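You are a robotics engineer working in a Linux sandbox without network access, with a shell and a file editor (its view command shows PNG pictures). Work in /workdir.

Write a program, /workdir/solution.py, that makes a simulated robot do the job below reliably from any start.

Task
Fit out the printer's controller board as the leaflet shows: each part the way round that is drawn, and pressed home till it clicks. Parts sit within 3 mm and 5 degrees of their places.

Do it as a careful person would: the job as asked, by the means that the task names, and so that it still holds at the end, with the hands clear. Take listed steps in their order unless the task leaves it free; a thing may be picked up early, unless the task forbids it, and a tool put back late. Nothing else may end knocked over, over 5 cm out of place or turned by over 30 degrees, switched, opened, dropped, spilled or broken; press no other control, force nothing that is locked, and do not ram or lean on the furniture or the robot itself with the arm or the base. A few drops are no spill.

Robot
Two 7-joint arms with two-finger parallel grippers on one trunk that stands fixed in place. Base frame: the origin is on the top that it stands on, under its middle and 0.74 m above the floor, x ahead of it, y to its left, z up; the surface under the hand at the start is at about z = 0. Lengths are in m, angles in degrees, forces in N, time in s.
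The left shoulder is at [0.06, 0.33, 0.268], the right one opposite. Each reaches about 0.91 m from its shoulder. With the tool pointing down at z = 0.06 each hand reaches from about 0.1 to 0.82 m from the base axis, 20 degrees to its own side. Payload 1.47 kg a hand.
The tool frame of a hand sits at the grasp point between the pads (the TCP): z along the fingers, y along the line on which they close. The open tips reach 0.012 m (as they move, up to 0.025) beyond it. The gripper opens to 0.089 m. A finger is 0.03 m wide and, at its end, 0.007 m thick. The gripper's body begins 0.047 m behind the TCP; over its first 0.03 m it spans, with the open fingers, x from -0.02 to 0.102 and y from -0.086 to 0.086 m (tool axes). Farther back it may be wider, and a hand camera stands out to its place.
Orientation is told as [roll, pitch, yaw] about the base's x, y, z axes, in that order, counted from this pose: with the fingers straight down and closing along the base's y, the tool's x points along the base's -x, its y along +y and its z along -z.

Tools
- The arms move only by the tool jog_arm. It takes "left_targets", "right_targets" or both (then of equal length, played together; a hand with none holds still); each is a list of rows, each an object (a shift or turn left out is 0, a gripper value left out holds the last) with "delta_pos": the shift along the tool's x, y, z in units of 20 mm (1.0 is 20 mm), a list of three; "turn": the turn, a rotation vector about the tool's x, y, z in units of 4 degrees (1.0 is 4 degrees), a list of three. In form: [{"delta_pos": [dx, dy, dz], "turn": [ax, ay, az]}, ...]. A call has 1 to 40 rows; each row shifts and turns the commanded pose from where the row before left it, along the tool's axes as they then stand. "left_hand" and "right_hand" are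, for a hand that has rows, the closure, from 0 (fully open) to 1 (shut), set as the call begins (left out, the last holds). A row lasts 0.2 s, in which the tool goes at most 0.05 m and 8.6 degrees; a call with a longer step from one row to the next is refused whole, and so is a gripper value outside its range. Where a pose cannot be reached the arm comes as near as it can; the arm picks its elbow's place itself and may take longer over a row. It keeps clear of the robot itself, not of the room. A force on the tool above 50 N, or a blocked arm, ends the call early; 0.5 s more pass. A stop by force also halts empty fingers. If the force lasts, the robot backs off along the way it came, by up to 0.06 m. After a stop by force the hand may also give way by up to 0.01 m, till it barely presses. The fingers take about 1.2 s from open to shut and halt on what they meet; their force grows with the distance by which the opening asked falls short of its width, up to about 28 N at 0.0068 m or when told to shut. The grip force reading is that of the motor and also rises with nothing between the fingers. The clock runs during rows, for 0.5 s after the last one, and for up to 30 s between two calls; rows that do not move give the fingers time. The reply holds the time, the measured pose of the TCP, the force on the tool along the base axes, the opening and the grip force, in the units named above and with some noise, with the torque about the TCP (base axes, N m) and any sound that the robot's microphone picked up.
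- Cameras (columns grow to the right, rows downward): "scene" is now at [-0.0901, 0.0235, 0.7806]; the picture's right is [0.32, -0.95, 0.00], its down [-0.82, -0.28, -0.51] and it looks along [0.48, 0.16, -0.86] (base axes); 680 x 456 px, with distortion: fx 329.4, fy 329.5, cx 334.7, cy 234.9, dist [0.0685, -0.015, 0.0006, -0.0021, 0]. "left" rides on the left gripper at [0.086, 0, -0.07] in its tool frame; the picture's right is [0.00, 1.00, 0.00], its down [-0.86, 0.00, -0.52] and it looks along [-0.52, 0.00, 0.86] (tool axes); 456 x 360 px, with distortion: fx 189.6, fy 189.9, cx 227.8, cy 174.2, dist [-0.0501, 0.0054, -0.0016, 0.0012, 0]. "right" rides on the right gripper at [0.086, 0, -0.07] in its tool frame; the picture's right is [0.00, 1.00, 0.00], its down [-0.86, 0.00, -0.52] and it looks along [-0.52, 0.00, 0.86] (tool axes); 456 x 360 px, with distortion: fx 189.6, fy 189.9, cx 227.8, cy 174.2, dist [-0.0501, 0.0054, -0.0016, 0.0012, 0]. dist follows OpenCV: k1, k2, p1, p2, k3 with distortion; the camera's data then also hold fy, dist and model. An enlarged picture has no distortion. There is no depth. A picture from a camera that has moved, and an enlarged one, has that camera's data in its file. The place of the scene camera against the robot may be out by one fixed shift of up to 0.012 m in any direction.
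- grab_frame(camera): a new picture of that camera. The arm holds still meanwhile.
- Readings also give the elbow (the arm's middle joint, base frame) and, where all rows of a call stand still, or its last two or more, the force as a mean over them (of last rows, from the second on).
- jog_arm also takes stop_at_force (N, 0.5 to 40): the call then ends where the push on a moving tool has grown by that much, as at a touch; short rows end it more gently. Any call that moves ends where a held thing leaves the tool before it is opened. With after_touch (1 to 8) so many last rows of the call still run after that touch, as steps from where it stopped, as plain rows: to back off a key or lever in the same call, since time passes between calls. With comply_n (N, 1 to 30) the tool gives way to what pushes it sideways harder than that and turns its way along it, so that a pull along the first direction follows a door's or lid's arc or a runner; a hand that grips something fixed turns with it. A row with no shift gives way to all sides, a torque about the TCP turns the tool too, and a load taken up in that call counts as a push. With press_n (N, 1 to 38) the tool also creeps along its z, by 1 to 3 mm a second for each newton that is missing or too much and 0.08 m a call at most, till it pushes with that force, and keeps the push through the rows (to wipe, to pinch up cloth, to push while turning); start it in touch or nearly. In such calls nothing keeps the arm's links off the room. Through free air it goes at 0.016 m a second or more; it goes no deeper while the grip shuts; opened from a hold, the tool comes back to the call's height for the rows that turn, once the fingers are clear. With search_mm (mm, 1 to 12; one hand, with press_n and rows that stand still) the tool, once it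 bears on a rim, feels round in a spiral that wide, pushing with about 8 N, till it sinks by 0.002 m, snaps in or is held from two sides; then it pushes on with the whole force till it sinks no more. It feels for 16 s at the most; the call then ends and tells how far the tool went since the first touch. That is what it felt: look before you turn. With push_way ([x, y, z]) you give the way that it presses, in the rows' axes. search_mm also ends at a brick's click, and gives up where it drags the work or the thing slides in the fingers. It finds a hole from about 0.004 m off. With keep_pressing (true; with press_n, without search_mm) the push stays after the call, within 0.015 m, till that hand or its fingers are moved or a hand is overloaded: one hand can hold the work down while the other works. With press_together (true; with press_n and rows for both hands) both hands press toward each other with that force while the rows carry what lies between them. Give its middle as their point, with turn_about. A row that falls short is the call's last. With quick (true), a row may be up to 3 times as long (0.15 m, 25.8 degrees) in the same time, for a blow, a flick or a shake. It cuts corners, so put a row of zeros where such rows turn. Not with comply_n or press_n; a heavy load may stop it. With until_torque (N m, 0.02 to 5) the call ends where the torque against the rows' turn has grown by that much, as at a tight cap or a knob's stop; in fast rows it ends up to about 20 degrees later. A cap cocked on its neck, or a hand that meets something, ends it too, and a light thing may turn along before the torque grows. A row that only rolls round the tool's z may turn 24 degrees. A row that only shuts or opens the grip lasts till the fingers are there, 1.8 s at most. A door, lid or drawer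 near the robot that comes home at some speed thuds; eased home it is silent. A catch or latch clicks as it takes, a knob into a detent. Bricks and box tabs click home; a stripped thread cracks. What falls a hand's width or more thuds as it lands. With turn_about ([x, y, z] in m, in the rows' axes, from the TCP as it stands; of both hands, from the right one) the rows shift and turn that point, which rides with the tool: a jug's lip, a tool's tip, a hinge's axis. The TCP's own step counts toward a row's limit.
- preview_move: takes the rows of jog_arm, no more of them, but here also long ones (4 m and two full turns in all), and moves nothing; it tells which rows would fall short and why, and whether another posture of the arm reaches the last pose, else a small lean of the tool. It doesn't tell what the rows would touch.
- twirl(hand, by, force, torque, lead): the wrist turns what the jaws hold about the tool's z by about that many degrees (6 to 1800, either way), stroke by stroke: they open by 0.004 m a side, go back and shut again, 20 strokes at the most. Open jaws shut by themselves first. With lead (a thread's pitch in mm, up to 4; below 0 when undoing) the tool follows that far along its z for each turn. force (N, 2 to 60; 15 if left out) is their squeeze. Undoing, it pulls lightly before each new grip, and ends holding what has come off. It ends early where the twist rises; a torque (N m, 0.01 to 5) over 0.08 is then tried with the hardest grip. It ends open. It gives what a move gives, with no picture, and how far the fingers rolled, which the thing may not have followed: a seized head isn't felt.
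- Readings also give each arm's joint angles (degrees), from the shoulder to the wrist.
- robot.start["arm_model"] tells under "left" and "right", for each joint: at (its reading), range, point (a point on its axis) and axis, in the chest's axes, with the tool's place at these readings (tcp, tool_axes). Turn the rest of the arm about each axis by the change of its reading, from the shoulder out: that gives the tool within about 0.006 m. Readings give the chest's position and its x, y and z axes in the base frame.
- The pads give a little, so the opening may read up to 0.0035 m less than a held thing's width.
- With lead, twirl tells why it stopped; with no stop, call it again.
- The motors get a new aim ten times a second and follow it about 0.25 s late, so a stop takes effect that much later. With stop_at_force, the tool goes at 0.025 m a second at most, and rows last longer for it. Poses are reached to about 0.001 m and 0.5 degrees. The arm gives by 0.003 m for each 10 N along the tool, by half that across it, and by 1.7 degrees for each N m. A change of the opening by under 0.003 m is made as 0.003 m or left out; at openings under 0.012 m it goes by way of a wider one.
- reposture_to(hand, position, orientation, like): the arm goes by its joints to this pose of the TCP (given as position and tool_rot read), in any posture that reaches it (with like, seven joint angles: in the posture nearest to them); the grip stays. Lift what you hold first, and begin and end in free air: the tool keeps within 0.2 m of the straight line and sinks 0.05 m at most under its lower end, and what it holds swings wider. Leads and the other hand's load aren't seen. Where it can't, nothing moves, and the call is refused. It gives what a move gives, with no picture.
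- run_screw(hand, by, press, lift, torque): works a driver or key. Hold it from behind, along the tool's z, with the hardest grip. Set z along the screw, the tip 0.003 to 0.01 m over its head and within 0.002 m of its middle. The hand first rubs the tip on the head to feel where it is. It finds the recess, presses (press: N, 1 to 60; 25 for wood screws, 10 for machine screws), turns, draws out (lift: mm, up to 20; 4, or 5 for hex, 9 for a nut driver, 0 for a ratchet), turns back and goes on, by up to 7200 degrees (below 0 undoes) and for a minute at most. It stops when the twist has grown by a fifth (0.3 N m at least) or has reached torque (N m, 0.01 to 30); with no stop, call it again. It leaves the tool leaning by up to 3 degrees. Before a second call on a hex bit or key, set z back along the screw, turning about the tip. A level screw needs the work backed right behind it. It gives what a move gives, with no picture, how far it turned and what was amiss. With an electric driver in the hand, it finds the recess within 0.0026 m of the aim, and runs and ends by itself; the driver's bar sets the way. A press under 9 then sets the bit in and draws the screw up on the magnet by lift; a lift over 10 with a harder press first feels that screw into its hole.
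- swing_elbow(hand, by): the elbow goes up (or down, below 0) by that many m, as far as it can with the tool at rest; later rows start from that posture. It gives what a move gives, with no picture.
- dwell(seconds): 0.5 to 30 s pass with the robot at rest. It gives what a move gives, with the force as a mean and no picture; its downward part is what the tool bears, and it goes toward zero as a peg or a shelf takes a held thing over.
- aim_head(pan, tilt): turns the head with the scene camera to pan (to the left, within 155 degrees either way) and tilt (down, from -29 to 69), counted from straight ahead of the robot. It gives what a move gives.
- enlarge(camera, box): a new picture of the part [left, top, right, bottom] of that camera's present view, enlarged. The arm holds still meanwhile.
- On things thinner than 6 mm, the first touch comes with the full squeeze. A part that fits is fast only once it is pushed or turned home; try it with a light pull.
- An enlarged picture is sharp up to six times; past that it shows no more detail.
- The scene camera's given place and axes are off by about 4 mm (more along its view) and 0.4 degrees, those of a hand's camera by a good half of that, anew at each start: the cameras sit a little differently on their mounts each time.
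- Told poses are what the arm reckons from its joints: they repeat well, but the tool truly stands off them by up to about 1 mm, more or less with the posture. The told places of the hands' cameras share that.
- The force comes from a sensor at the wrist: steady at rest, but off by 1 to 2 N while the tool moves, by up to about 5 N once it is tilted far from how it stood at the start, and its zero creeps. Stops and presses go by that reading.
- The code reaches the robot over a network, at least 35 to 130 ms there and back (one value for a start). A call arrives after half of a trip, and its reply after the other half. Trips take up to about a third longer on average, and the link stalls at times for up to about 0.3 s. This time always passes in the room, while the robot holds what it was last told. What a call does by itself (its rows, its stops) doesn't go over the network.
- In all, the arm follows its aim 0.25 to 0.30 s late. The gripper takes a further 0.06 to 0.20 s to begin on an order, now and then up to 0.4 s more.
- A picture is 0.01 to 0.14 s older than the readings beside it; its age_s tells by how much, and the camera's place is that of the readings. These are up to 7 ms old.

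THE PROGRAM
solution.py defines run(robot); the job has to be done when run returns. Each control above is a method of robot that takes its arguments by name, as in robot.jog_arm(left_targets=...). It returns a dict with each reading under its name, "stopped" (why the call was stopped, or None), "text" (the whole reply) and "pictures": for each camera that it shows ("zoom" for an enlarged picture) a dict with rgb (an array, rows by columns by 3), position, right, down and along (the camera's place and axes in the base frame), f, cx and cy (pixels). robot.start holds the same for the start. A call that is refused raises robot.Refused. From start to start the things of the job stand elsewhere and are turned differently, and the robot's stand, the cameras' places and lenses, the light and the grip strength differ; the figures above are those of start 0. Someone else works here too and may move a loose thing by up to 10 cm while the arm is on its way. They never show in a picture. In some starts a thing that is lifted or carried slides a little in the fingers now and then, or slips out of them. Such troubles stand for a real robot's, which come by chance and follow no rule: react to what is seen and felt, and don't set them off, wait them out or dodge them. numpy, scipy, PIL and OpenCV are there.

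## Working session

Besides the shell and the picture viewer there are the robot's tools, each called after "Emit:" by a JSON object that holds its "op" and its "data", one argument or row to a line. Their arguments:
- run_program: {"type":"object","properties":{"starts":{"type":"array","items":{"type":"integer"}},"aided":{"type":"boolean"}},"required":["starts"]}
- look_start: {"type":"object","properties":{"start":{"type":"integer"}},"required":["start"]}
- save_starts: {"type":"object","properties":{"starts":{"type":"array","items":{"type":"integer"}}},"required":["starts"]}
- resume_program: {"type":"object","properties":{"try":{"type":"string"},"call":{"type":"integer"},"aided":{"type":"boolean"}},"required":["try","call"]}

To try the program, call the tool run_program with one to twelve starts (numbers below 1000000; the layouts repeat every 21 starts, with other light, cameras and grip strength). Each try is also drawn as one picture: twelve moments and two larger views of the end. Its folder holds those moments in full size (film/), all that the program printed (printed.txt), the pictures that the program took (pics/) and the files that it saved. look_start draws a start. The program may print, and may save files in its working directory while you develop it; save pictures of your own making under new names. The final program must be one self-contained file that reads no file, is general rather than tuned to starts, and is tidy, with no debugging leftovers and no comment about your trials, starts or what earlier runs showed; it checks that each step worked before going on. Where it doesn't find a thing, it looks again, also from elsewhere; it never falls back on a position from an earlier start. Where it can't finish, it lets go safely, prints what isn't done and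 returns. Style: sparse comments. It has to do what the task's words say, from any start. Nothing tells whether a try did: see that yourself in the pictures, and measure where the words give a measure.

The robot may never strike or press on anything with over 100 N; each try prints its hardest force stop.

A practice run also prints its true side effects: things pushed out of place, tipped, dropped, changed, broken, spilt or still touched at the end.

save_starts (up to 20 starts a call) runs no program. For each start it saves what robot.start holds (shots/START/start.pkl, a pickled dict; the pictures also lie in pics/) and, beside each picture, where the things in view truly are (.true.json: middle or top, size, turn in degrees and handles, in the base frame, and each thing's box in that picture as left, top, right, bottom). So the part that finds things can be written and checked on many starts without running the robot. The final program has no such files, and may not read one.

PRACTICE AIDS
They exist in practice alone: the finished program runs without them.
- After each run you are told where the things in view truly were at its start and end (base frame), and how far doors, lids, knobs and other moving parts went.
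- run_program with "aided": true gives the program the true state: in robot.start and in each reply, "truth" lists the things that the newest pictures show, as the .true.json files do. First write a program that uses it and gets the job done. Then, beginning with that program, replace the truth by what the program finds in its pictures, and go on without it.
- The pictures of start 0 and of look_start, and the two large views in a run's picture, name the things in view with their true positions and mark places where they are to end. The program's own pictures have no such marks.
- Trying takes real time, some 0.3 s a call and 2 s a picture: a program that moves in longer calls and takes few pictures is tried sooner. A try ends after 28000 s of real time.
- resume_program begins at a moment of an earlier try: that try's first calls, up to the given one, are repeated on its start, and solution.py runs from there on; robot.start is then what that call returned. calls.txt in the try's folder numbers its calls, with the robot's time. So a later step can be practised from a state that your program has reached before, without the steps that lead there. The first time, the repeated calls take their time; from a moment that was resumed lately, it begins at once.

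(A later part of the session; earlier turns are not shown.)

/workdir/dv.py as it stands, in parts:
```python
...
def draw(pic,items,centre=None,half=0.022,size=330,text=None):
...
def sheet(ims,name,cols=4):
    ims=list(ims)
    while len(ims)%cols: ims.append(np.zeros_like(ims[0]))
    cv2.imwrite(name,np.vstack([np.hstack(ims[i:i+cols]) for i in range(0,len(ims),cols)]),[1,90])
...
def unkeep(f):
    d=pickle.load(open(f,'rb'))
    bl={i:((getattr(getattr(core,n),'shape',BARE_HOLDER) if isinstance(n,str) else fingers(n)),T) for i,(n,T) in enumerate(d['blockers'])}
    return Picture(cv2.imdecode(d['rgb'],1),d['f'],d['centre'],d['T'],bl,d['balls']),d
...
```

Emit:
{"op": "run_program", "data": {
  "starts": [0,1,2,3,4,5,7,8,10,13,15,17],
  "aided": true
}}

```text
start 0: the program ran to its end; ended at 394 s after 292 calls; force stops 0; side effects: none; picture: runs/026_start0/film.png
truly, at the start (base frame, m): controller board middle [0.267, 0.364, 0.044], turned 119.0 degrees; pillar middle [0.205, 0.255, 0.018], turned 119.0 degrees; pillar middle [0.1, 0.194, 0.018], turned -23.0 degrees; yellow relay middle [0.115, 0.062, 0.008], turned 46.0 degrees; motor driver middle [0.423, 0.111, 0.008], turned -46.0 degrees; motor driver middle [0.668, 0.531, 0.008], turned 116.0 degrees; wide terminal middle [0.55, 0.245, 0.007], turned 76.0 degrees; motor driver middle [0.51, 0.301, 0.008], turned -135.0 degrees; motor driver middle [0.272, 0.165, 0.008], turned 120.0 degrees; blue fuse middle [0.066, 0.138, 0.002], turned -71.0 degrees; blue fuse middle [0.335, 0.175, 0.002], turned -95.0 degrees; radio module middle [0.209, 0.097, 0.008], turned 172.0 degrees; motor driver middle [0.621, 0.572, 0.008], turned 163.0 degrees; narrow terminal middle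 [0.186, 0.138, 0.007], turned -130.0 degrees; narrow terminal middle [0.35, -0.053, 0.007], turned 72.0 degrees; memory card middle [0.235, -0.023, 0.02], turned -146.0 degrees
truly, at the end (base frame, m): controller board middle [0.267, 0.364, 0.044], turned 119.0 degrees; pillar middle [0.264, 0.283, 0.067], turned 21.0 degrees; pillar middle [0.1, 0.194, 0.018], turned -23.0 degrees; yellow relay middle [0.195, 0.236, 0.008], turned -122.0 degrees; motor driver middle [0.423, 0.111, 0.008], turned -46.0 degrees; motor driver middle [0.668, 0.531, 0.008], turned 116.0 degrees; wide terminal middle [0.225, 0.363, 0.058], turned 29.0 degrees; motor driver middle [0.415, 0.192, 0.012], turned -84.0 degrees; motor driver middle [0.272, 0.165, 0.008], turned 120.0 degrees; blue fuse middle [0.066, 0.138, 0.002], turned -71.0 degrees; blue fuse middle [0.155, 0.371, 0.002], turned -72.0 degrees; radio module middle [0.339, 0.251, 0.008], turned 59.0 degrees; motor driver middle [0.621, 0.572, 0.008], turned 163.0 degrees; narrow terminal middle [0.418, 0.253, 0.008], turned 77.0 degrees; narrow terminal middle [0.35, -0.053, 0.007], turned 72.0 degrees; memory card middle [0.409, 0.437, 0.001], turned -80.0 degrees

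start 1: the program ran to its end; ended at 335 s after 256 calls; force stops 0; side effects: none; picture: runs/026_start1/film.png
truly, at the start (base frame, m): controller board middle [0.525, 0.075, 0.044], turned -84.0 degrees; pillar middle [0.29, 0.07, 0.018], turned -55.0 degrees; pillar middle [0.319, -0.168, 0.018], turned -101.0 degrees; yellow relay middle [0.215, 0.13, 0.008], turned -57.0 degrees; motor driver middle [0.539, -0.073, 0.008], turned -165.0 degrees; motor driver middle [0.819, 0.092, 0.008], turned 101.0 degrees; wide terminal middle [0.755, 0.035, 0.007], turned 94.0 degrees; motor driver middle [0.645, 0.098, 0.008], turned -139.0 degrees; motor driver middle [0.642, -0.117, 0.008], turned -71.0 degrees; blue fuse middle [0.451, 0.285, 0.002], turned -13.0 degrees; blue fuse middle [0.391, 0.002, 0.002], turned -87.0 degrees; radio module middle [0.403, 0.105, 0.008], turned -8.0 degrees; motor driver middle [0.722, -0.075, 0.008], turned -166.0 degrees; narrow terminal middle [0.329, 0.048, 0.007], turned -79.0 degrees; narrow terminal middle [0.2, -0.001, 0.007], turned 149.0 degrees; memory card middle [0.304, -0.029, 0.02], turned 180.0 degrees
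truly, at the end (base frame, m): controller board middle [0.525, 0.075, 0.044], turned -84.0 degrees; pillar middle [0.531, 0.072, 0.049], turned -81.0 degrees; pillar middle [0.319, -0.168, 0.018], turned -101.0 degrees; yellow relay middle [0.502, 0.058, 0.055], turned -147.0 degrees; motor driver middle [0.539, -0.073, 0.008], turned -165.0 degrees; motor driver middle [0.819, 0.092, 0.008], turned 101.0 degrees; wide terminal middle [0.453, -0.161, 0.007], turned -140.0 degrees; motor driver middle [0.541, 0.035, 0.053], turned -165.0 degrees; motor driver middle [0.642, -0.117, 0.008], turned -71.0 degrees; blue fuse middle [0.464, 0.316, 0.002], turned -37.0 degrees; blue fuse middle [0.391, 0.002, 0.002], turned -87.0 degrees; radio module middle [0.526, 0.149, 0.051], turned 7.0 degrees; motor driver middle [0.722, -0.075, 0.008], turned -166.0 degrees; narrow terminal middle [0.533, 0.096, 0.049], turned 102.0 degrees; narrow terminal middle [0.2, -0.001, 0.007], turned 149.0 degrees; memory card middle [0.55, 0.154, 0.051], turned -84.0 degrees

start 2: the program ran to its end; ended at 384 s after 297 calls; force stops 0; side effects: none; picture: runs/026_start2/film.png
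truly, at the start (base frame, m): controller board middle [0.565, 0.089, 0.044], turned 93.0 degrees; pillar middle [0.461, -0.129, 0.018], turned 48.0 degrees; pillar middle [0.675, 0.041, 0.018], turned -54.0 degrees; yellow relay middle [0.415, 0.085, 0.008], turned -89.0 degrees; motor driver middle [0.719, 0.114, 0.008], turned 41.0 degrees; motor driver middle [0.74, -0.069, 0.008], turned 54.0 degrees; wide terminal middle [0.693, -0.006, 0.007], turned -136.0 degrees; motor driver middle [0.53, -0.058, 0.008], turned -168.0 degrees; motor driver middle [0.682, -0.129, 0.008], turned 14.0 degrees; blue fuse middle [0.241, 0.172, 0.002], turned -6.0 degrees; blue fuse middle [0.609, -0.122, 0.002], turned 17.0 degrees; radio module middle [0.43, 0.031, 0.008], turned 127.0 degrees; motor driver middle [0.682, 0.223, 0.008], turned 159.0 degrees; narrow terminal middle [0.327, -0.1, 0.007], turned 24.0 degrees; narrow terminal middle [0.485, -0.07, 0.007], turned 21.0 degrees; memory card middle [0.265, -0.007, 0.02], turned 179.0 degrees
truly, at the end (base frame, m): controller board middle [0.565, 0.089, 0.044], turned 93.0 degrees; pillar middle [0.461, -0.129, 0.018], turned 48.0 degrees; pillar middle [0.476, 0.257, 0.007], turned 21.0 degrees; yellow relay middle [0.573, 0.109, 0.054], turned -105.0 degrees; motor driver middle [0.719, 0.114, 0.008], turned 41.0 degrees; motor driver middle [0.74, -0.069, 0.008], turned 54.0 degrees; wide terminal middle [0.814, 0.06, 0.007], turned 14.0 degrees; motor driver middle [0.53, -0.058, 0.008], turned -168.0 degrees; motor driver middle [0.582, -0.006, 0.052], turned 50.0 degrees; blue fuse middle [0.241, 0.172, 0.002], turned -6.0 degrees; blue fuse middle [0.553, -0.005, 0.044], turned 2.0 degrees; radio module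 middle [0.631, 0.164, 0.008], turned -9.0 degrees; motor driver middle [0.71, 0.245, 0.008], turned 180.0 degrees; narrow terminal middle [0.327, -0.1, 0.007], turned 24.0 degrees; narrow terminal middle [0.588, 0.067, 0.049], turned -122.0 degrees; memory card middle [0.614, 0.257, 0.001], turned -110.0 degrees

start 3: the program ran to its end; ended at 405 s after 328 calls; force stops 0; side effects: none; picture: runs/026_start3/film.png
truly, at the start (base frame, m): controller board middle [0.34, 0.27, 0.044], turned -134.0 degrees; pillar middle [0.265, 0.132, 0.018], turned -176.0 degrees; pillar middle [0.291, 0.092, 0.018], turned -53.0 degrees; yellow relay middle [0.217, 0.174, 0.008], turned -15.0 degrees; motor driver middle [0.592, 0.546, 0.008], turned 140.0 degrees; motor driver middle [0.714, 0.428, 0.008], turned -114.0 degrees; wide terminal middle [0.701, 0.482, 0.007], turned -28.0 degrees; motor driver middle [0.482, 0.486, 0.008], turned -154.0 degrees; motor driver middle [0.426, 0.182, 0.008], turned 166.0 degrees; blue fuse middle [0.255, 0.017, 0.002], turned 145.0 degrees; blue fuse middle [0.572, 0.371, 0.002], turned 80.0 degrees; radio module middle [0.191, 0.072, 0.008], turned -81.0 degrees; motor driver middle [0.53, 0.314, 0.008], turned 112.0 degrees; narrow terminal middle [0.228, -0.101, 0.007], turned 10.0 degrees; narrow terminal middle [0.354, 0.136, 0.007], turned -88.0 degrees; memory card middle [0.331, 0.002, 0.02], turned -143.0 degrees
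truly, at the end (base frame, m): controller board middle [0.34, 0.27, 0.044], turned -134.0 degrees; pillar middle [0.209, 0.493, 0.007], turned 128.0 degrees; pillar middle [0.291, 0.092, 0.018], turned -53.0 degrees; yellow relay middle [0.356, 0.243, 0.058], turned 178.0 degrees; motor driver middle [0.592, 0.546, 0.008], turned 140.0 degrees; motor driver middle [0.714, 0.428, 0.008], turned -114.0 degrees; wide terminal middle [0.346, 0.3, 0.049], turned -176.0 degrees; motor driver middle [0.482, 0.486, 0.008], turned -154.0 degrees; motor driver middle [0.322, 0.273, 0.05], turned 150.0 degrees; blue fuse middle [0.343, 0.272, 0.045], turned 124.0 degrees; blue fuse middle [0.656, 0.457, 0.002], turned -30.0 degrees; radio module middle [0.295, 0.261, 0.051], turned -132.0 degrees; motor driver middle [0.615, 0.463, 0.01], turned 123.0 degrees; narrow terminal middle [0.228, -0.101, 0.007], turned 10.0 degrees; narrow terminal middle [0.391, 0.127, 0.007], turned 88.0 degrees; memory card middle [0.331, 0.002, 0.02], turned -143.0 degrees

start 4: the program ran to its end; ended at 341 s after 270 calls; force stops 0; side effects: none; picture: runs/026_start4/film.png
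truly, at the start (base frame, m): controller board middle [0.408, 0.215, 0.044], turned -25.0 degrees; pillar middle [0.275, 0.076, 0.018], turned -83.0 degrees; pillar middle [0.344, 0.385, 0.018], turned 166.0 degrees; yellow relay middle [0.314, -0.096, 0.008], turned -50.0 degrees; motor driver middle [0.544, 0.369, 0.008], turned 127.0 degrees; motor driver middle [0.447, 0.589, 0.008], turned -27.0 degrees; wide terminal middle [0.507, 0.408, 0.007], turned -145.0 degrees; motor driver middle [0.404, 0.028, 0.008], turned -74.0 degrees; motor driver middle [0.605, 0.432, 0.008], turned -43.0 degrees; blue fuse middle [0.227, 0.196, 0.002], turned -78.0 degrees; blue fuse middle [0.415, -0.058, 0.002], turned -8.0 degrees; radio module middle [0.293, 0.338, 0.008], turned -12.0 degrees; motor driver middle [0.504, 0.467, 0.008], turned -143.0 degrees; narrow terminal middle [0.142, 0.056, 0.007], turned 117.0 degrees; narrow terminal middle [0.242, 0.281, 0.007], turned -33.0 degrees; memory card middle [0.248, -0.048, 0.02], turned -135.0 degrees
truly, at the end (base frame, m): controller board middle [0.408, 0.215, 0.044], turned -25.0 degrees; pillar middle [0.275, 0.076, 0.018], turned -83.0 degrees; pillar middle [0.398, 0.152, 0.06], turned -29.0 degrees; yellow relay middle [0.451, 0.154, 0.054], turned 155.0 degrees; motor driver middle [0.544, 0.369, 0.008], turned 127.0 degrees; motor driver middle [0.447, 0.589, 0.008], turned -27.0 degrees; wide terminal middle [0.423, 0.213, 0.049], turned 33.0 degrees; motor driver middle [0.38, 0.244, 0.052], turned 42.0 degrees; motor driver middle [0.605, 0.432, 0.008], turned -43.0 degrees; blue fuse middle [0.451, 0.211, 0.044], turned 64.0 degrees; blue fuse middle [0.415, -0.058, 0.002], turned -8.0 degrees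; radio module middle [0.37, 0.22, 0.05], turned 173.0 degrees; motor driver middle [0.504, 0.467, 0.008], turned -143.0 degrees; narrow terminal middle [0.142, 0.056, 0.007], turned 117.0 degrees; narrow terminal middle [0.401, 0.233, 0.049], turned 45.0 degrees; memory card middle [0.342, 0.263, 0.043], turned -24.0 degrees

start 5: the program ran to its end; ended at 429 s after 304 calls; force stops 0; side effects: none; picture: runs/026_start5/film.png
truly, at the start (base frame, m): controller board middle [0.283, 0.252, 0.044], turned -117.0 degrees; pillar middle [0.291, -0.067, 0.018], turned -98.0 degrees; pillar middle [0.071, 0.064, 0.018], turned -170.0 degrees; yellow relay middle [0.395, 0.054, 0.008], turned -40.0 degrees; motor driver middle [0.657, 0.472, 0.008], turned 166.0 degrees; motor driver middle [0.478, 0.294, 0.008], turned 0.0 degrees; wide terminal middle [0.324, 0.52, 0.007], turned 34.0 degrees; motor driver middle [0.452, 0.39, 0.008], turned -8.0 degrees; motor driver middle [0.683, 0.425, 0.008], turned -104.0 degrees; blue fuse middle [0.456, 0.218, 0.002], turned -43.0 degrees; blue fuse middle [0.534, 0.244, 0.002], turned 170.0 degrees; radio module middle [0.443, 0.17, 0.008], turned 48.0 degrees; motor driver middle [0.374, 0.125, 0.008], turned -132.0 degrees; narrow terminal middle [0.07, 0.168, 0.007], turned -85.0 degrees; narrow terminal middle [0.146, 0.102, 0.007], turned -113.0 degrees; memory card middle [0.188, -0.046, 0.02], turned -127.0 degrees
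truly, at the end (base frame, m): controller board middle [0.283, 0.252, 0.044], turned -117.0 degrees; pillar middle [0.308, 0.288, 0.049], turned -65.0 degrees; pillar middle [0.071, 0.064, 0.018], turned -170.0 degrees; yellow relay middle [0.253, 0.223, 0.054], turned -76.0 degrees; motor driver middle [0.657, 0.472, 0.008], turned 166.0 degrees; motor driver middle [0.478, 0.294, 0.008], turned 0.0 degrees; wide terminal middle [0.293, 0.312, 0.058], turned -142.0 degrees; motor driver middle [0.452, 0.39, 0.008], turned -8.0 degrees; motor driver middle [0.683, 0.425, 0.008], turned -104.0 degrees; blue fuse middle [0.37, 0.196, 0.002], turned -37.0 degrees; blue fuse middle [0.534, 0.244, 0.002], turned 170.0 degrees; radio module middle [0.086, 0.217, 0.009], turned 119.0 degrees; motor driver middle [0.278, 0.245, 0.05], turned 51.0 degrees; narrow terminal middle [0.07, 0.168, 0.007], turned -85.0 degrees; narrow terminal middle [0.131, 0.194, 0.008], turned 146.0 degrees; memory card middle [0.275, 0.284, 0.043], turned 151.0 degrees

start 7: the program ran to its end; ended at 303 s after 235 calls; force stops 0; side effects: none; picture: runs/026_start7/film.png
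truly, at the start (base frame, m): controller board middle [0.365, 0.242, 0.044], turned -135.0 degrees; pillar middle [0.232, -0.096, 0.018], turned -163.0 degrees; pillar middle [0.298, 0.339, 0.018], turned 111.0 degrees; yellow relay middle [0.187, 0.263, 0.008], turned -35.0 degrees; motor driver middle [0.576, 0.37, 0.008], turned 21.0 degrees; motor driver middle [0.396, 0.116, 0.008], turned -173.0 degrees; wide terminal middle [0.49, 0.332, 0.007], turned 118.0 degrees; motor driver middle [0.445, 0.507, 0.008], turned -113.0 degrees; motor driver middle [0.368, 0.435, 0.008], turned -44.0 degrees; blue fuse middle [0.501, 0.239, 0.002], turned 139.0 degrees; blue fuse middle [0.182, 0.15, 0.002], turned -15.0 degrees; radio module middle [0.238, 0.146, 0.008], turned -72.0 degrees; motor driver middle [0.337, 0.398, 0.008], turned -130.0 degrees; narrow terminal middle [0.472, 0.164, 0.007], turned -138.0 degrees; narrow terminal middle [0.364, -0.026, 0.007], turned -105.0 degrees; memory card middle [0.229, -0.014, 0.02], turned -121.0 degrees
truly, at the end (base frame, m): controller board middle [0.365, 0.242, 0.044], turned -135.0 degrees; pillar middle [0.245, -0.063, 0.007], turned 145.0 degrees; pillar middle [0.298, 0.339, 0.018], turned 111.0 degrees; yellow relay middle [0.397, 0.271, 0.054], turned -111.0 degrees; motor driver middle [0.576, 0.37, 0.008], turned 21.0 degrees; motor driver middle [0.39, -0.035, 0.008], turned -178.0 degrees; wide terminal middle [0.378, 0.248, 0.049], turned -84.0 degrees; motor driver middle [0.445, 0.507, 0.008], turned -113.0 degrees; motor driver middle [0.368, 0.435, 0.008], turned -44.0 degrees; blue fuse middle [0.501, 0.239, 0.002], turned 139.0 degrees; blue fuse middle [0.339, 0.254, 0.044], turned -146.0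 degrees; radio module middle [0.494, 0.372, 0.008], turned 167.0 degrees; motor driver middle [0.337, 0.398, 0.008], turned -130.0 degrees; narrow terminal middle [0.37, 0.28, 0.052], turned 72.0 degrees; narrow terminal middle [0.364, -0.026, 0.007], turned -105.0 degrees; memory card middle [0.372, 0.136, 0.001], turned -151.0 degrees

start 8: the program ran to its end; ended at 352 s after 287 calls; force stops 0; side effects: none; picture: runs/026_start8/film.png
truly, at the start (base frame, m): controller board middle [0.345, 0.203, 0.044], turned -131.0 degrees; pillar middle [0.091, 0.045, 0.018], turned -23.0 degrees; pillar middle [0.33, 0.014, 0.018], turned 147.0 degrees; yellow relay middle [0.137, -0.041, 0.008], turned 164.0 degrees; motor driver middle [0.465, 0.443, 0.008], turned 131.0 degrees; motor driver middle [0.493, 0.314, 0.008], turned -107.0 degrees; wide terminal middle [0.59, 0.362, 0.007], turned 46.0 degrees; motor driver middle [0.373, 0.38, 0.008], turned -102.0 degrees; motor driver middle [0.436, 0.068, 0.008], turned 66.0 degrees; blue fuse middle [0.236, 0.323, 0.002], turned 58.0 degrees; blue fuse middle [0.196, 0.279, 0.002], turned 66.0 degrees; radio module middle [0.183, 0.102, 0.008], turned 150.0 degrees; motor driver middle [0.5, 0.376, 0.008], turned 20.0 degrees; narrow terminal middle [0.346, -0.104, 0.007], turned 56.0 degrees; narrow terminal middle [0.377, 0.082, 0.007], turned -133.0 degrees; memory card middle [0.173, -0.088, 0.02], turned -140.0 degrees
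truly, at the end (base frame, m): controller board middle [0.345, 0.203, 0.044], turned -131.0 degrees; pillar middle [0.091, 0.045, 0.018], turned -23.0 degrees; pillar middle [0.323, 0.168, 0.049], turned -124.0 degrees; yellow relay middle [0.335, 0.189, 0.05], turned 99.0 degrees; motor driver middle [0.465, 0.443, 0.008], turned 131.0 degrees; motor driver middle [0.514, 0.311, 0.008], turned -55.0 degrees; wide terminal middle [0.528, 0.379, 0.007], turned -166.0 degrees; motor driver middle [0.373, 0.38, 0.008], turned -102.0 degrees; motor driver middle [0.344, 0.222, 0.05], turned -133.0 degrees; blue fuse middle [0.275, 0.096, 0.002], turned 160.0 degrees; blue fuse middle [0.196, 0.279, 0.002], turned 66.0 degrees; radio module middle [0.317, 0.204, 0.051], turned 137.0 degrees; motor driver middle [0.504, 0.398, 0.008], turned -1.0 degrees; narrow terminal middle [0.346, -0.104, 0.007], turned 56.0 degrees; narrow terminal middle [0.282, 0.21, 0.053], turned -132.0 degrees; memory card middle [0.334, 0.342, 0.001], turned 128.0 degrees

start 10: the program ran to its end; ended at 346 s after 282 calls; force stops 0; side effects: none; picture: runs/026_start10/film.png
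truly, at the start (base frame, m): controller board middle [0.41, 0.296, 0.044], turned -139.0 degrees; pillar middle [0.258, 0.359, 0.018], turned 73.0 degrees; pillar middle [0.624, 0.363, 0.018], turned 17.0 degrees; yellow relay middle [0.397, 0.008, 0.008], turned 140.0 degrees; motor driver middle [0.245, 0.463, 0.008], turned -167.0 degrees; motor driver middle [0.529, 0.463, 0.008], turned -180.0 degrees; wide terminal middle [0.651, 0.281, 0.007], turned 106.0 degrees; motor driver middle [0.379, 0.115, 0.008], turned 161.0 degrees; motor driver middle [0.486, 0.184, 0.008], turned -106.0 degrees; blue fuse middle [0.452, -0.082, 0.002], turned 160.0 degrees; blue fuse middle [0.297, -0.067, 0.002], turned 131.0 degrees; radio module middle [0.273, 0.22, 0.008], turned -76.0 degrees; motor driver middle [0.555, 0.415, 0.008], turned -155.0 degrees; narrow terminal middle [0.335, 0.016, 0.007], turned -8.0 degrees; narrow terminal middle [0.438, 0.162, 0.007], turned 124.0 degrees; memory card middle [0.223, 0.041, 0.02], turned -144.0 degrees
truly, at the end (base frame, m): controller board middle [0.41, 0.296, 0.044], turned -139.0 degrees; pillar middle [0.258, 0.359, 0.018], turned 73.0 degrees; pillar middle [0.392, 0.306, 0.049], turned 138.0 degrees; yellow relay middle [0.371, 0.244, 0.056], turned -49.0 degrees; motor driver middle [0.245, 0.463, 0.008], turned -167.0 degrees; motor driver middle [0.529, 0.463, 0.008], turned -180.0 degrees; wide terminal middle [0.37, 0.279, 0.053], turned -68.0 degrees; motor driver middle [0.419, 0.294, 0.05], turned -179.0 degrees; motor driver middle [0.529, 0.248, 0.008], turned -103.0 degrees; blue fuse middle [0.452, -0.082, 0.002], turned 160.0 degrees; blue fuse middle [0.448, 0.315, 0.044], turned 26.0 degrees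; radio module middle [0.394, 0.274, 0.05], turned 72.0 degrees; motor driver middle [0.555, 0.415, 0.008], turned -155.0 degrees; narrow terminal middle [0.335, 0.016, 0.007], turned -8.0 degrees; narrow terminal middle [0.361, 0.222, 0.053], turned -79.0 degrees; memory card middle [0.421, 0.329, 0.043], turned 42.0 degrees

start 13: the program ran to its end; ended at 344 s after 272 calls; force stops 0; side effects: none; picture: runs/026_start13/film.png
truly, at the start (base frame, m): controller board middle [0.351, 0.411, 0.044], turned 2.0 degrees; pillar middle [0.235, 0.239, 0.018], turned -109.0 degrees; pillar middle [0.195, 0.026, 0.018], turned -43.0 degrees; yellow relay middle [0.387, 0.166, 0.008], turned 98.0 degrees; motor driver middle [0.488, 0.243, 0.008], turned -46.0 degrees; motor driver middle [0.529, 0.316, 0.008], turned -6.0 degrees; wide terminal middle [0.493, 0.512, 0.007], turned 138.0 degrees; motor driver middle [0.655, 0.563, 0.008], turned -89.0 degrees; motor driver middle [0.39, 0.238, 0.008], turned 39.0 degrees; blue fuse middle [0.157, 0.102, 0.002], turned 93.0 degrees; blue fuse middle [0.24, 0.301, 0.002], turned -38.0 degrees; radio module middle [0.328, 0.21, 0.008], turned 167.0 degrees; motor driver middle [0.612, 0.472, 0.008], turned -179.0 degrees; narrow terminal middle [0.277, 0.141, 0.007], turned -121.0 degrees; narrow terminal middle [0.545, 0.219, 0.007], turned 162.0 degrees; memory card middle [0.289, 0.022, 0.02], turned -127.0 degrees
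truly, at the end (base frame, m): controller board middle [0.351, 0.411, 0.044], turned 2.0 degrees; pillar middle [0.386, 0.399, 0.049], turned 148.0 degrees; pillar middle [0.195, 0.026, 0.018], turned -43.0 degrees; yellow relay middle [0.338, 0.399, 0.054], turned 40.0 degrees; motor driver middle [0.488, 0.243, 0.008], turned -46.0 degrees; motor driver middle [0.529, 0.316, 0.008], turned -6.0 degrees; wide terminal middle [0.396, 0.494, 0.011], turned 162.0 degrees; motor driver middle [0.655, 0.563, 0.008], turned -89.0 degrees; motor driver middle [0.357, 0.404, 0.05], turned 94.0 degrees; blue fuse middle [0.157, 0.102, 0.002], turned 93.0 degrees; blue fuse middle [0.364, 0.421, 0.045], turned 65.0 degrees; radio module middle [0.16, 0.357, 0.009], turned -172.0 degrees; motor driver middle [0.612, 0.472, 0.008], turned -179.0 degrees; narrow terminal middle [0.325, 0.386, 0.05], turned -125.0 degrees; narrow terminal middle [0.545, 0.219, 0.007], turned 162.0 degrees; memory card middle [0.421, 0.231, 0.001], turned 63.0 degrees

start 15: the program ran to its end; ended at 362 s after 277 calls; force stops 0; side effects: none; picture: runs/026_start15/film.png
truly, at the start (base frame, m): controller board middle [0.403, 0.276, 0.044], turned -135.0 degrees; pillar middle [0.614, 0.258, 0.018], turned 158.0 degrees; pillar middle [0.471, 0.08, 0.018], turned 15.0 degrees; yellow relay middle [0.313, 0.149, 0.008], turned 30.0 degrees; motor driver middle [0.61, 0.536, 0.008], turned -138.0 degrees; motor driver middle [0.335, 0.374, 0.008], turned 47.0 degrees; wide terminal middle [0.375, 0.432, 0.007], turned 42.0 degrees; motor driver middle [0.549, 0.204, 0.008], turned -35.0 degrees; motor driver middle [0.475, 0.621, 0.008], turned -27.0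 degrees; blue fuse middle [0.212, 0.167, 0.002], turned 167.0 degrees; blue fuse middle [0.365, 0.037, 0.002], turned 159.0 degrees; radio module middle [0.391, 0.093, 0.008], turned 8.0 degrees; motor driver middle [0.54, 0.44, 0.008], turned -24.0 degrees; narrow terminal middle [0.258, 0.284, 0.007], turned 61.0 degrees; narrow terminal middle [0.259, 0.01, 0.007], turned -106.0 degrees; memory card middle [0.187, 0.034, 0.02], turned -127.0 degrees
truly, at the end (base frame, m): controller board middle [0.403, 0.276, 0.044], turned -135.0 degrees; pillar middle [0.614, 0.258, 0.018], turned 158.0 degrees; pillar middle [0.377, 0.244, 0.049], turned -131.0 degrees; yellow relay middle [0.435, 0.342, 0.054], turned -45.0 degrees; motor driver middle [0.61, 0.536, 0.008], turned -138.0 degrees; motor driver middle [0.363, 0.202, 0.05], turned -14.0 degrees; wide terminal middle [0.389, 0.28, 0.049], turned 17.0 degrees; motor driver middle [0.549, 0.204, 0.008], turned -35.0 degrees; motor driver middle [0.475, 0.621, 0.008], turned -27.0 degrees; blue fuse middle [0.212, 0.167, 0.002], turned 167.0 degrees; blue fuse middle [0.425, 0.283, 0.044], turned 143.0 degrees; radio module middle [0.337, 0.219, 0.051], turned -73.0 degrees; motor driver middle [0.54, 0.44, 0.008], turned -24.0 degrees; narrow terminal middle [0.521, 0.199, 0.007], turned -16.0 degrees; narrow terminal middle [0.259, 0.01, 0.007], turned -106.0 degrees; memory card middle [0.296, 0.397, 0.001], turned -136.0 degrees

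start 17: the program ran to its end; ended at 329 s after 263 calls; force stops 0; side effects: none; picture: runs/026_start17/film.png
truly, at the start (base frame, m): controller board middle [0.258, 0.168, 0.044], turned 43.0 degrees; pillar middle [0.431, 0.092, 0.018], turned 75.0 degrees; pillar middle [0.018, 0.167, 0.018], turned -15.0 degrees; yellow relay middle [0.326, -0.036, 0.008], turned 149.0 degrees; motor driver middle [0.613, 0.262, 0.008], turned -102.0 degrees; motor driver middle [0.403, 0.297, 0.008], turned 158.0 degrees; wide terminal middle [0.32, 0.308, 0.007], turned -45.0 degrees; motor driver middle [0.364, 0.049, 0.008], turned -47.0 degrees; motor driver middle [0.54, 0.394, 0.008], turned -115.0 degrees; blue fuse middle [0.076, -0.124, 0.002], turned 126.0 degrees; blue fuse middle [0.166, 0.246, 0.002], turned -179.0 degrees; radio module middle [0.106, -0.007, 0.008], turned 114.0 degrees; motor driver middle [0.427, 0.449, 0.008], turned -174.0 degrees; narrow terminal middle [0.171, 0.033, 0.007], turned 25.0 degrees; narrow terminal middle [0.24, -0.203, 0.007], turned -122.0 degrees; memory card middle [0.189, -0.063, 0.02], turned -136.0 degrees
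truly, at the end (base frame, m): controller board middle [0.258, 0.168, 0.044], turned 43.0 degrees; pillar middle [0.263, 0.34, 0.007], turned -50.0 degrees; pillar middle [0.018, 0.167, 0.018], turned -15.0 degrees; yellow relay middle [0.281, 0.188, 0.05], turned -38.0 degrees; motor driver middle [0.613, 0.262, 0.008], turned -102.0 degrees; motor driver middle [0.403, 0.297, 0.008], turned 158.0 degrees; wide terminal middle [0.291, 0.066, 0.007], turned -69.0 degrees; motor driver middle [0.171, 0.363, 0.008], turned -178.0 degrees; motor driver middle [0.54, 0.394, 0.008], turned -115.0 degrees; blue fuse middle [0.164, 0.226, 0.002], turned -48.0 degrees; radio module middle [0.275, 0.152, 0.056], turned -137.0 degrees; motor driver middle [0.427, 0.449, 0.008], turned -174.0 degrees; narrow terminal middle [0.171, 0.033, 0.007], turned 25.0 degrees; narrow terminal middle [0.26, 0.362, 0.007], turned -180.0 degrees; memory card middle [0.273, 0.165, 0.043], turned 59.0 degrees; fan bridge middle [0.212, 0.232, 0.046], turned 146.0 degrees
```

```bash
cd /workdir; grep -h "TROUBLE\|GIVEUP\|CRASH\|END" runs/026_start*/log.txt | cut -c1-150 | awk '{$1="";$2="";print}' | sort | uniq -c | sort -rn | head -20; grep -h DROP runs/026_start1/log.txt | cut -c1-420 | head -3; OMP_NUM_THREADS=1 python - <<'E'
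from dv import *
for name,kinds in (('a',('narrow_terminal','card','pillar')),('b',('fan_bridge',))):
    ims=[]
    for k in kinds:
        for f in sorted(glob.glob(f'runs/026_start*/k*_dropB_{k}.pkl')):
            pic,d=unkeep(f)
            ims.append(draw(pic,[],d['c'],0.04 if name=='a' else 0.13,250 if name=='a' else 380,f"{f.split('/')[1][9:]} z{d['c'][2]*1000:.0f}"))
    sheet(ims,f'tmp/{name}.jpg',7 if name=='a' else 4)
E
```

```text
      2   TROUBLE the card is not where it was
      1   TROUBLE the radio is not where it was
      1   TROUBLE the radio has moved
      1   TROUBLE the radio can not be taken up from here
      1   TROUBLE the pillar slipped out of the fingers
      1   TROUBLE the driver has moved
      1   TROUBLE the card has moved
      1   TROUBLE the card does not look right
      1   GIVEUP the fuse slipped out of the fingers
      1   GIVEUP the card slipped out of the fingers
      1   GIVEUP stopped (left hand): the held thing left the tool; the commanded pose is now the measured one
      1   END real 981
      1   END real 935
      1   END real 1220
      1   END real 1190
      1   END real 1119
      1   END real 1096
      1   END real 1066
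      1   END real 1051
      1   END real 1030
71s c42 DROP wide terminal [524.6 12.0 172.7] [{'name': 'wide terminal', 'centre': [0.453, -0.161, 0.007], 'size': [0.031, 0.014, 0.022], 'yaw': -140.0, 'tilt': 90, 'foot_top_z': [0.0, 0.014]}]
105s c71 DROP card [521.0 133.9 169.6] [{'name': 'memory card', 'centre': [0.55, 0.15, 0.054], 'size': [0.024, 0.002, 0.032], 'yaw': 33.0, 'tilt': 90, 'foot_top_z': [0.042, 0.066]}]
137s c98 DROP relay [546.8 47.2 115.7] [{'name': 'yellow relay', 'centre': [0.509, 0.063, 0.054], 'size': [0.016, 0.023, 0.031], 'yaw': -179.0, 'tilt': 90, 'foot_top_z': [0.042, 0.065]}]Traceback (most recent call last):
  File "<stdin>", line 8, in <module>
  File "/workdir/dv.py", line 20, in sheet
    cv2.imwrite(name,np.vstack([np.hstack(ims[i:i+cols]) for i in range(0,len(ims),cols)]),[1,90])
                     ~~~~~~~~~^^^^^^^^^^^^^^^^^^^^^^^^^^^^^^^^^^^^^^^^^^^^^^^^^^^^^^^^^^^^
    return _nx.concatenate(arrs, 0, dtype=dtype, casting=casting)
           ~~~~~~~~~~~~~~~^^^^^^^^^^^^^^^^^^^^^^^^^^^^^^^^^^^^^^^
ValueError: need at least one array to concatenate
```

View /workdir/tmp/a.jpg

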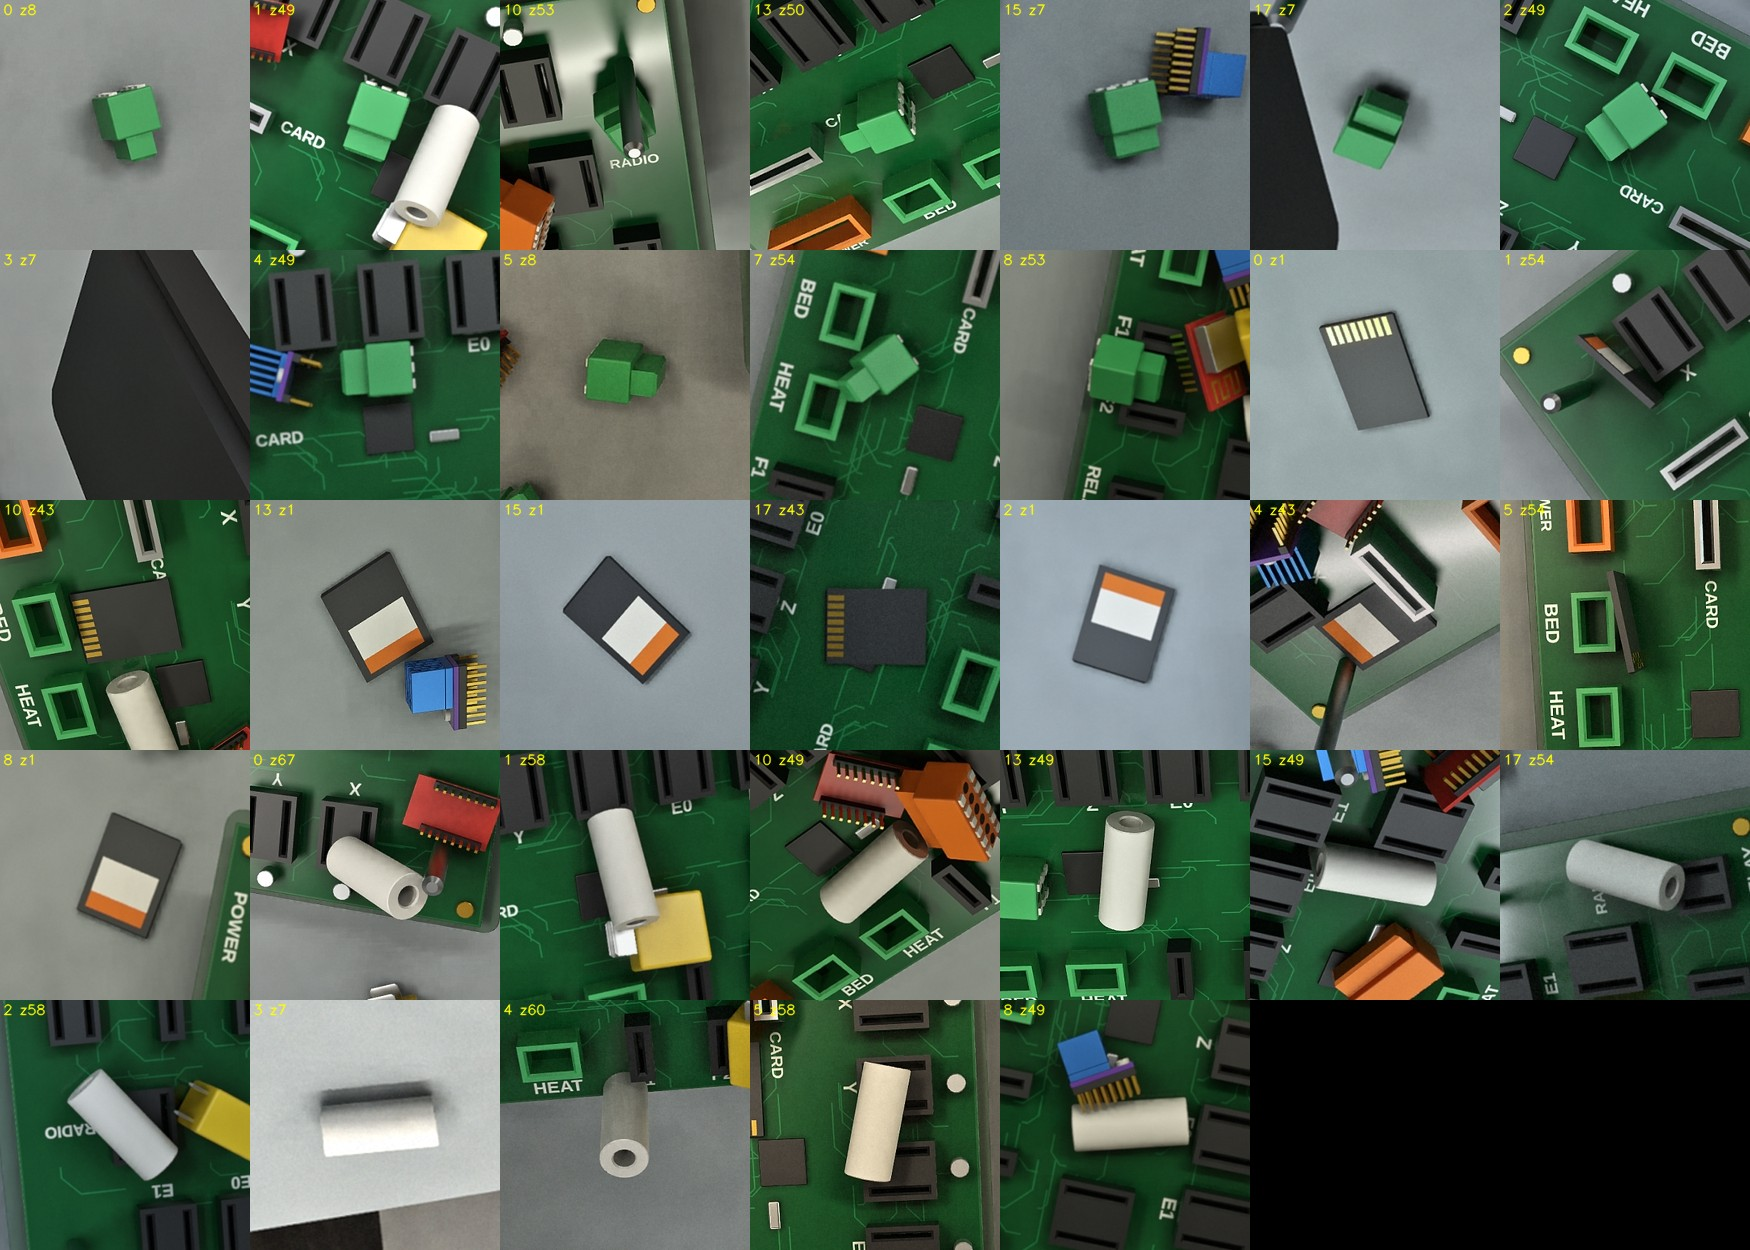

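View /workdir/tmp/b.jpg

```text
The path /workdir/tmp/b.jpg does not exist. Please provide a valid path.
```

```bash
cd /workdir && OMP_NUM_THREADS=1 python - <<'E'
from dv import *
ims=[]
for f in sorted(glob.glob(f'runs/026_start*/k*_dropA_fan_bridge.pkl')):
    pic,d=unkeep(f)
    ims.append(draw(pic,[],d['at']*(1,1,0)+0.04*Z,0.17,380,f"{f.split('/')[1][9:]}"))
sheet(ims,f'tmp/b.jpg',4)
ims=[]
for k in ('driver','radio','fuse','relay','wide_terminal'):
    for f in sorted(glob.glob(f'runs/026_start*/k*_dropB_{k}.pkl')):
        pic,d=unkeep(f)
        ims.append(draw(pic,[],d['c'],0.033,190,f"{f.split('/')[1][9:]} z{d['c'][2]*1000:.0f}"))
sheet(ims,f'tmp/a.jpg',9)
E
grep -h "card" runs/026_start3/log.txt | cut -c1-200 | head -40
```

```text
112s c62 card [np.float64(0.77), np.float64(0.14)] [-0.1 -2.3 0.1 0.6 -0.0 0.1]
112s c62 way card [329.2 3.2 20.8] left open 14.12 2.12 tilt 0.53
    . 119s c66 fit card 0.37 [-0.3 0.6 -0.0 -0.3 -0.2 -0.9]
119s c66 TROUBLE the card has moved
121s c67 way card [329.1 4.6 21.5] left open 14.12 2.12 tilt 0.93
    . 124s c71 fit card 0.37 [0.2 0.2 0.0 -0.3 -0.2 0.1]
124s c71 TROUBLE the card does not look right
126s c72 search card [329.3 4.5 0.0] 36
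129s c80 search card [449.3 -35.5 0.0] 6
    . 134s c88 find card 0.48 [380.8 17.6 1.0] 1 True
134s c88 search card [289.3 84.5 0.0] 4
138s c96 search card [369.3 -115.5 0.0] 2
143s c104 search card [409.3 44.5 0.0] 0
    . 155s c124 find card 1.38 [292.7 671.7 1.1] 1 False
    . 155s c124 find card 1.35 [2.5 558.8 1.0] 0 False
    . 155s c124 find card 0.69 [82.8 12.4 1.1] 0 False
    . 155s c124 find card 0.38 [292.5 170.1 1.1] 0 True
155s c124 way card [292.7 671.7 1.1] left open 44.00 32.00 tilt 0.00
    . 164s c127 again card [-1.14, -0.11] 1.00 [8.9 -0.0 13.8 -179.8 -0.0 -8.7]
164s c127 TROUBLE the card is not where it was
164s c127 search card [292.7 671.7 0.0] 36
    . 168s c135 find card 1.17 [477.3 859.4 0.9] 1 False
    . 168s c135 find card 0.70 [30.0 817.7 1.1] 0 False
    . 168s c135 find card 0.65 [48.4 839.9 1.1] 0 False
    . 168s c135 find card 0.60 [487.2 869.4 1.1] 0 True
    . 168s c135 find card 0.33 [459.3 841.4 1.0] 0 False
168s c135 way card [477.3 859.4 0.9] left open 36.00 24.00 tilt 0.00
    . 173s c137 again card [-1.11, -0.13, -0.13] 1.00 [-4.6 0.1 -8.9 116.3 -0.1 -137.3]
173s c137 TROUBLE the card is not where it was
```

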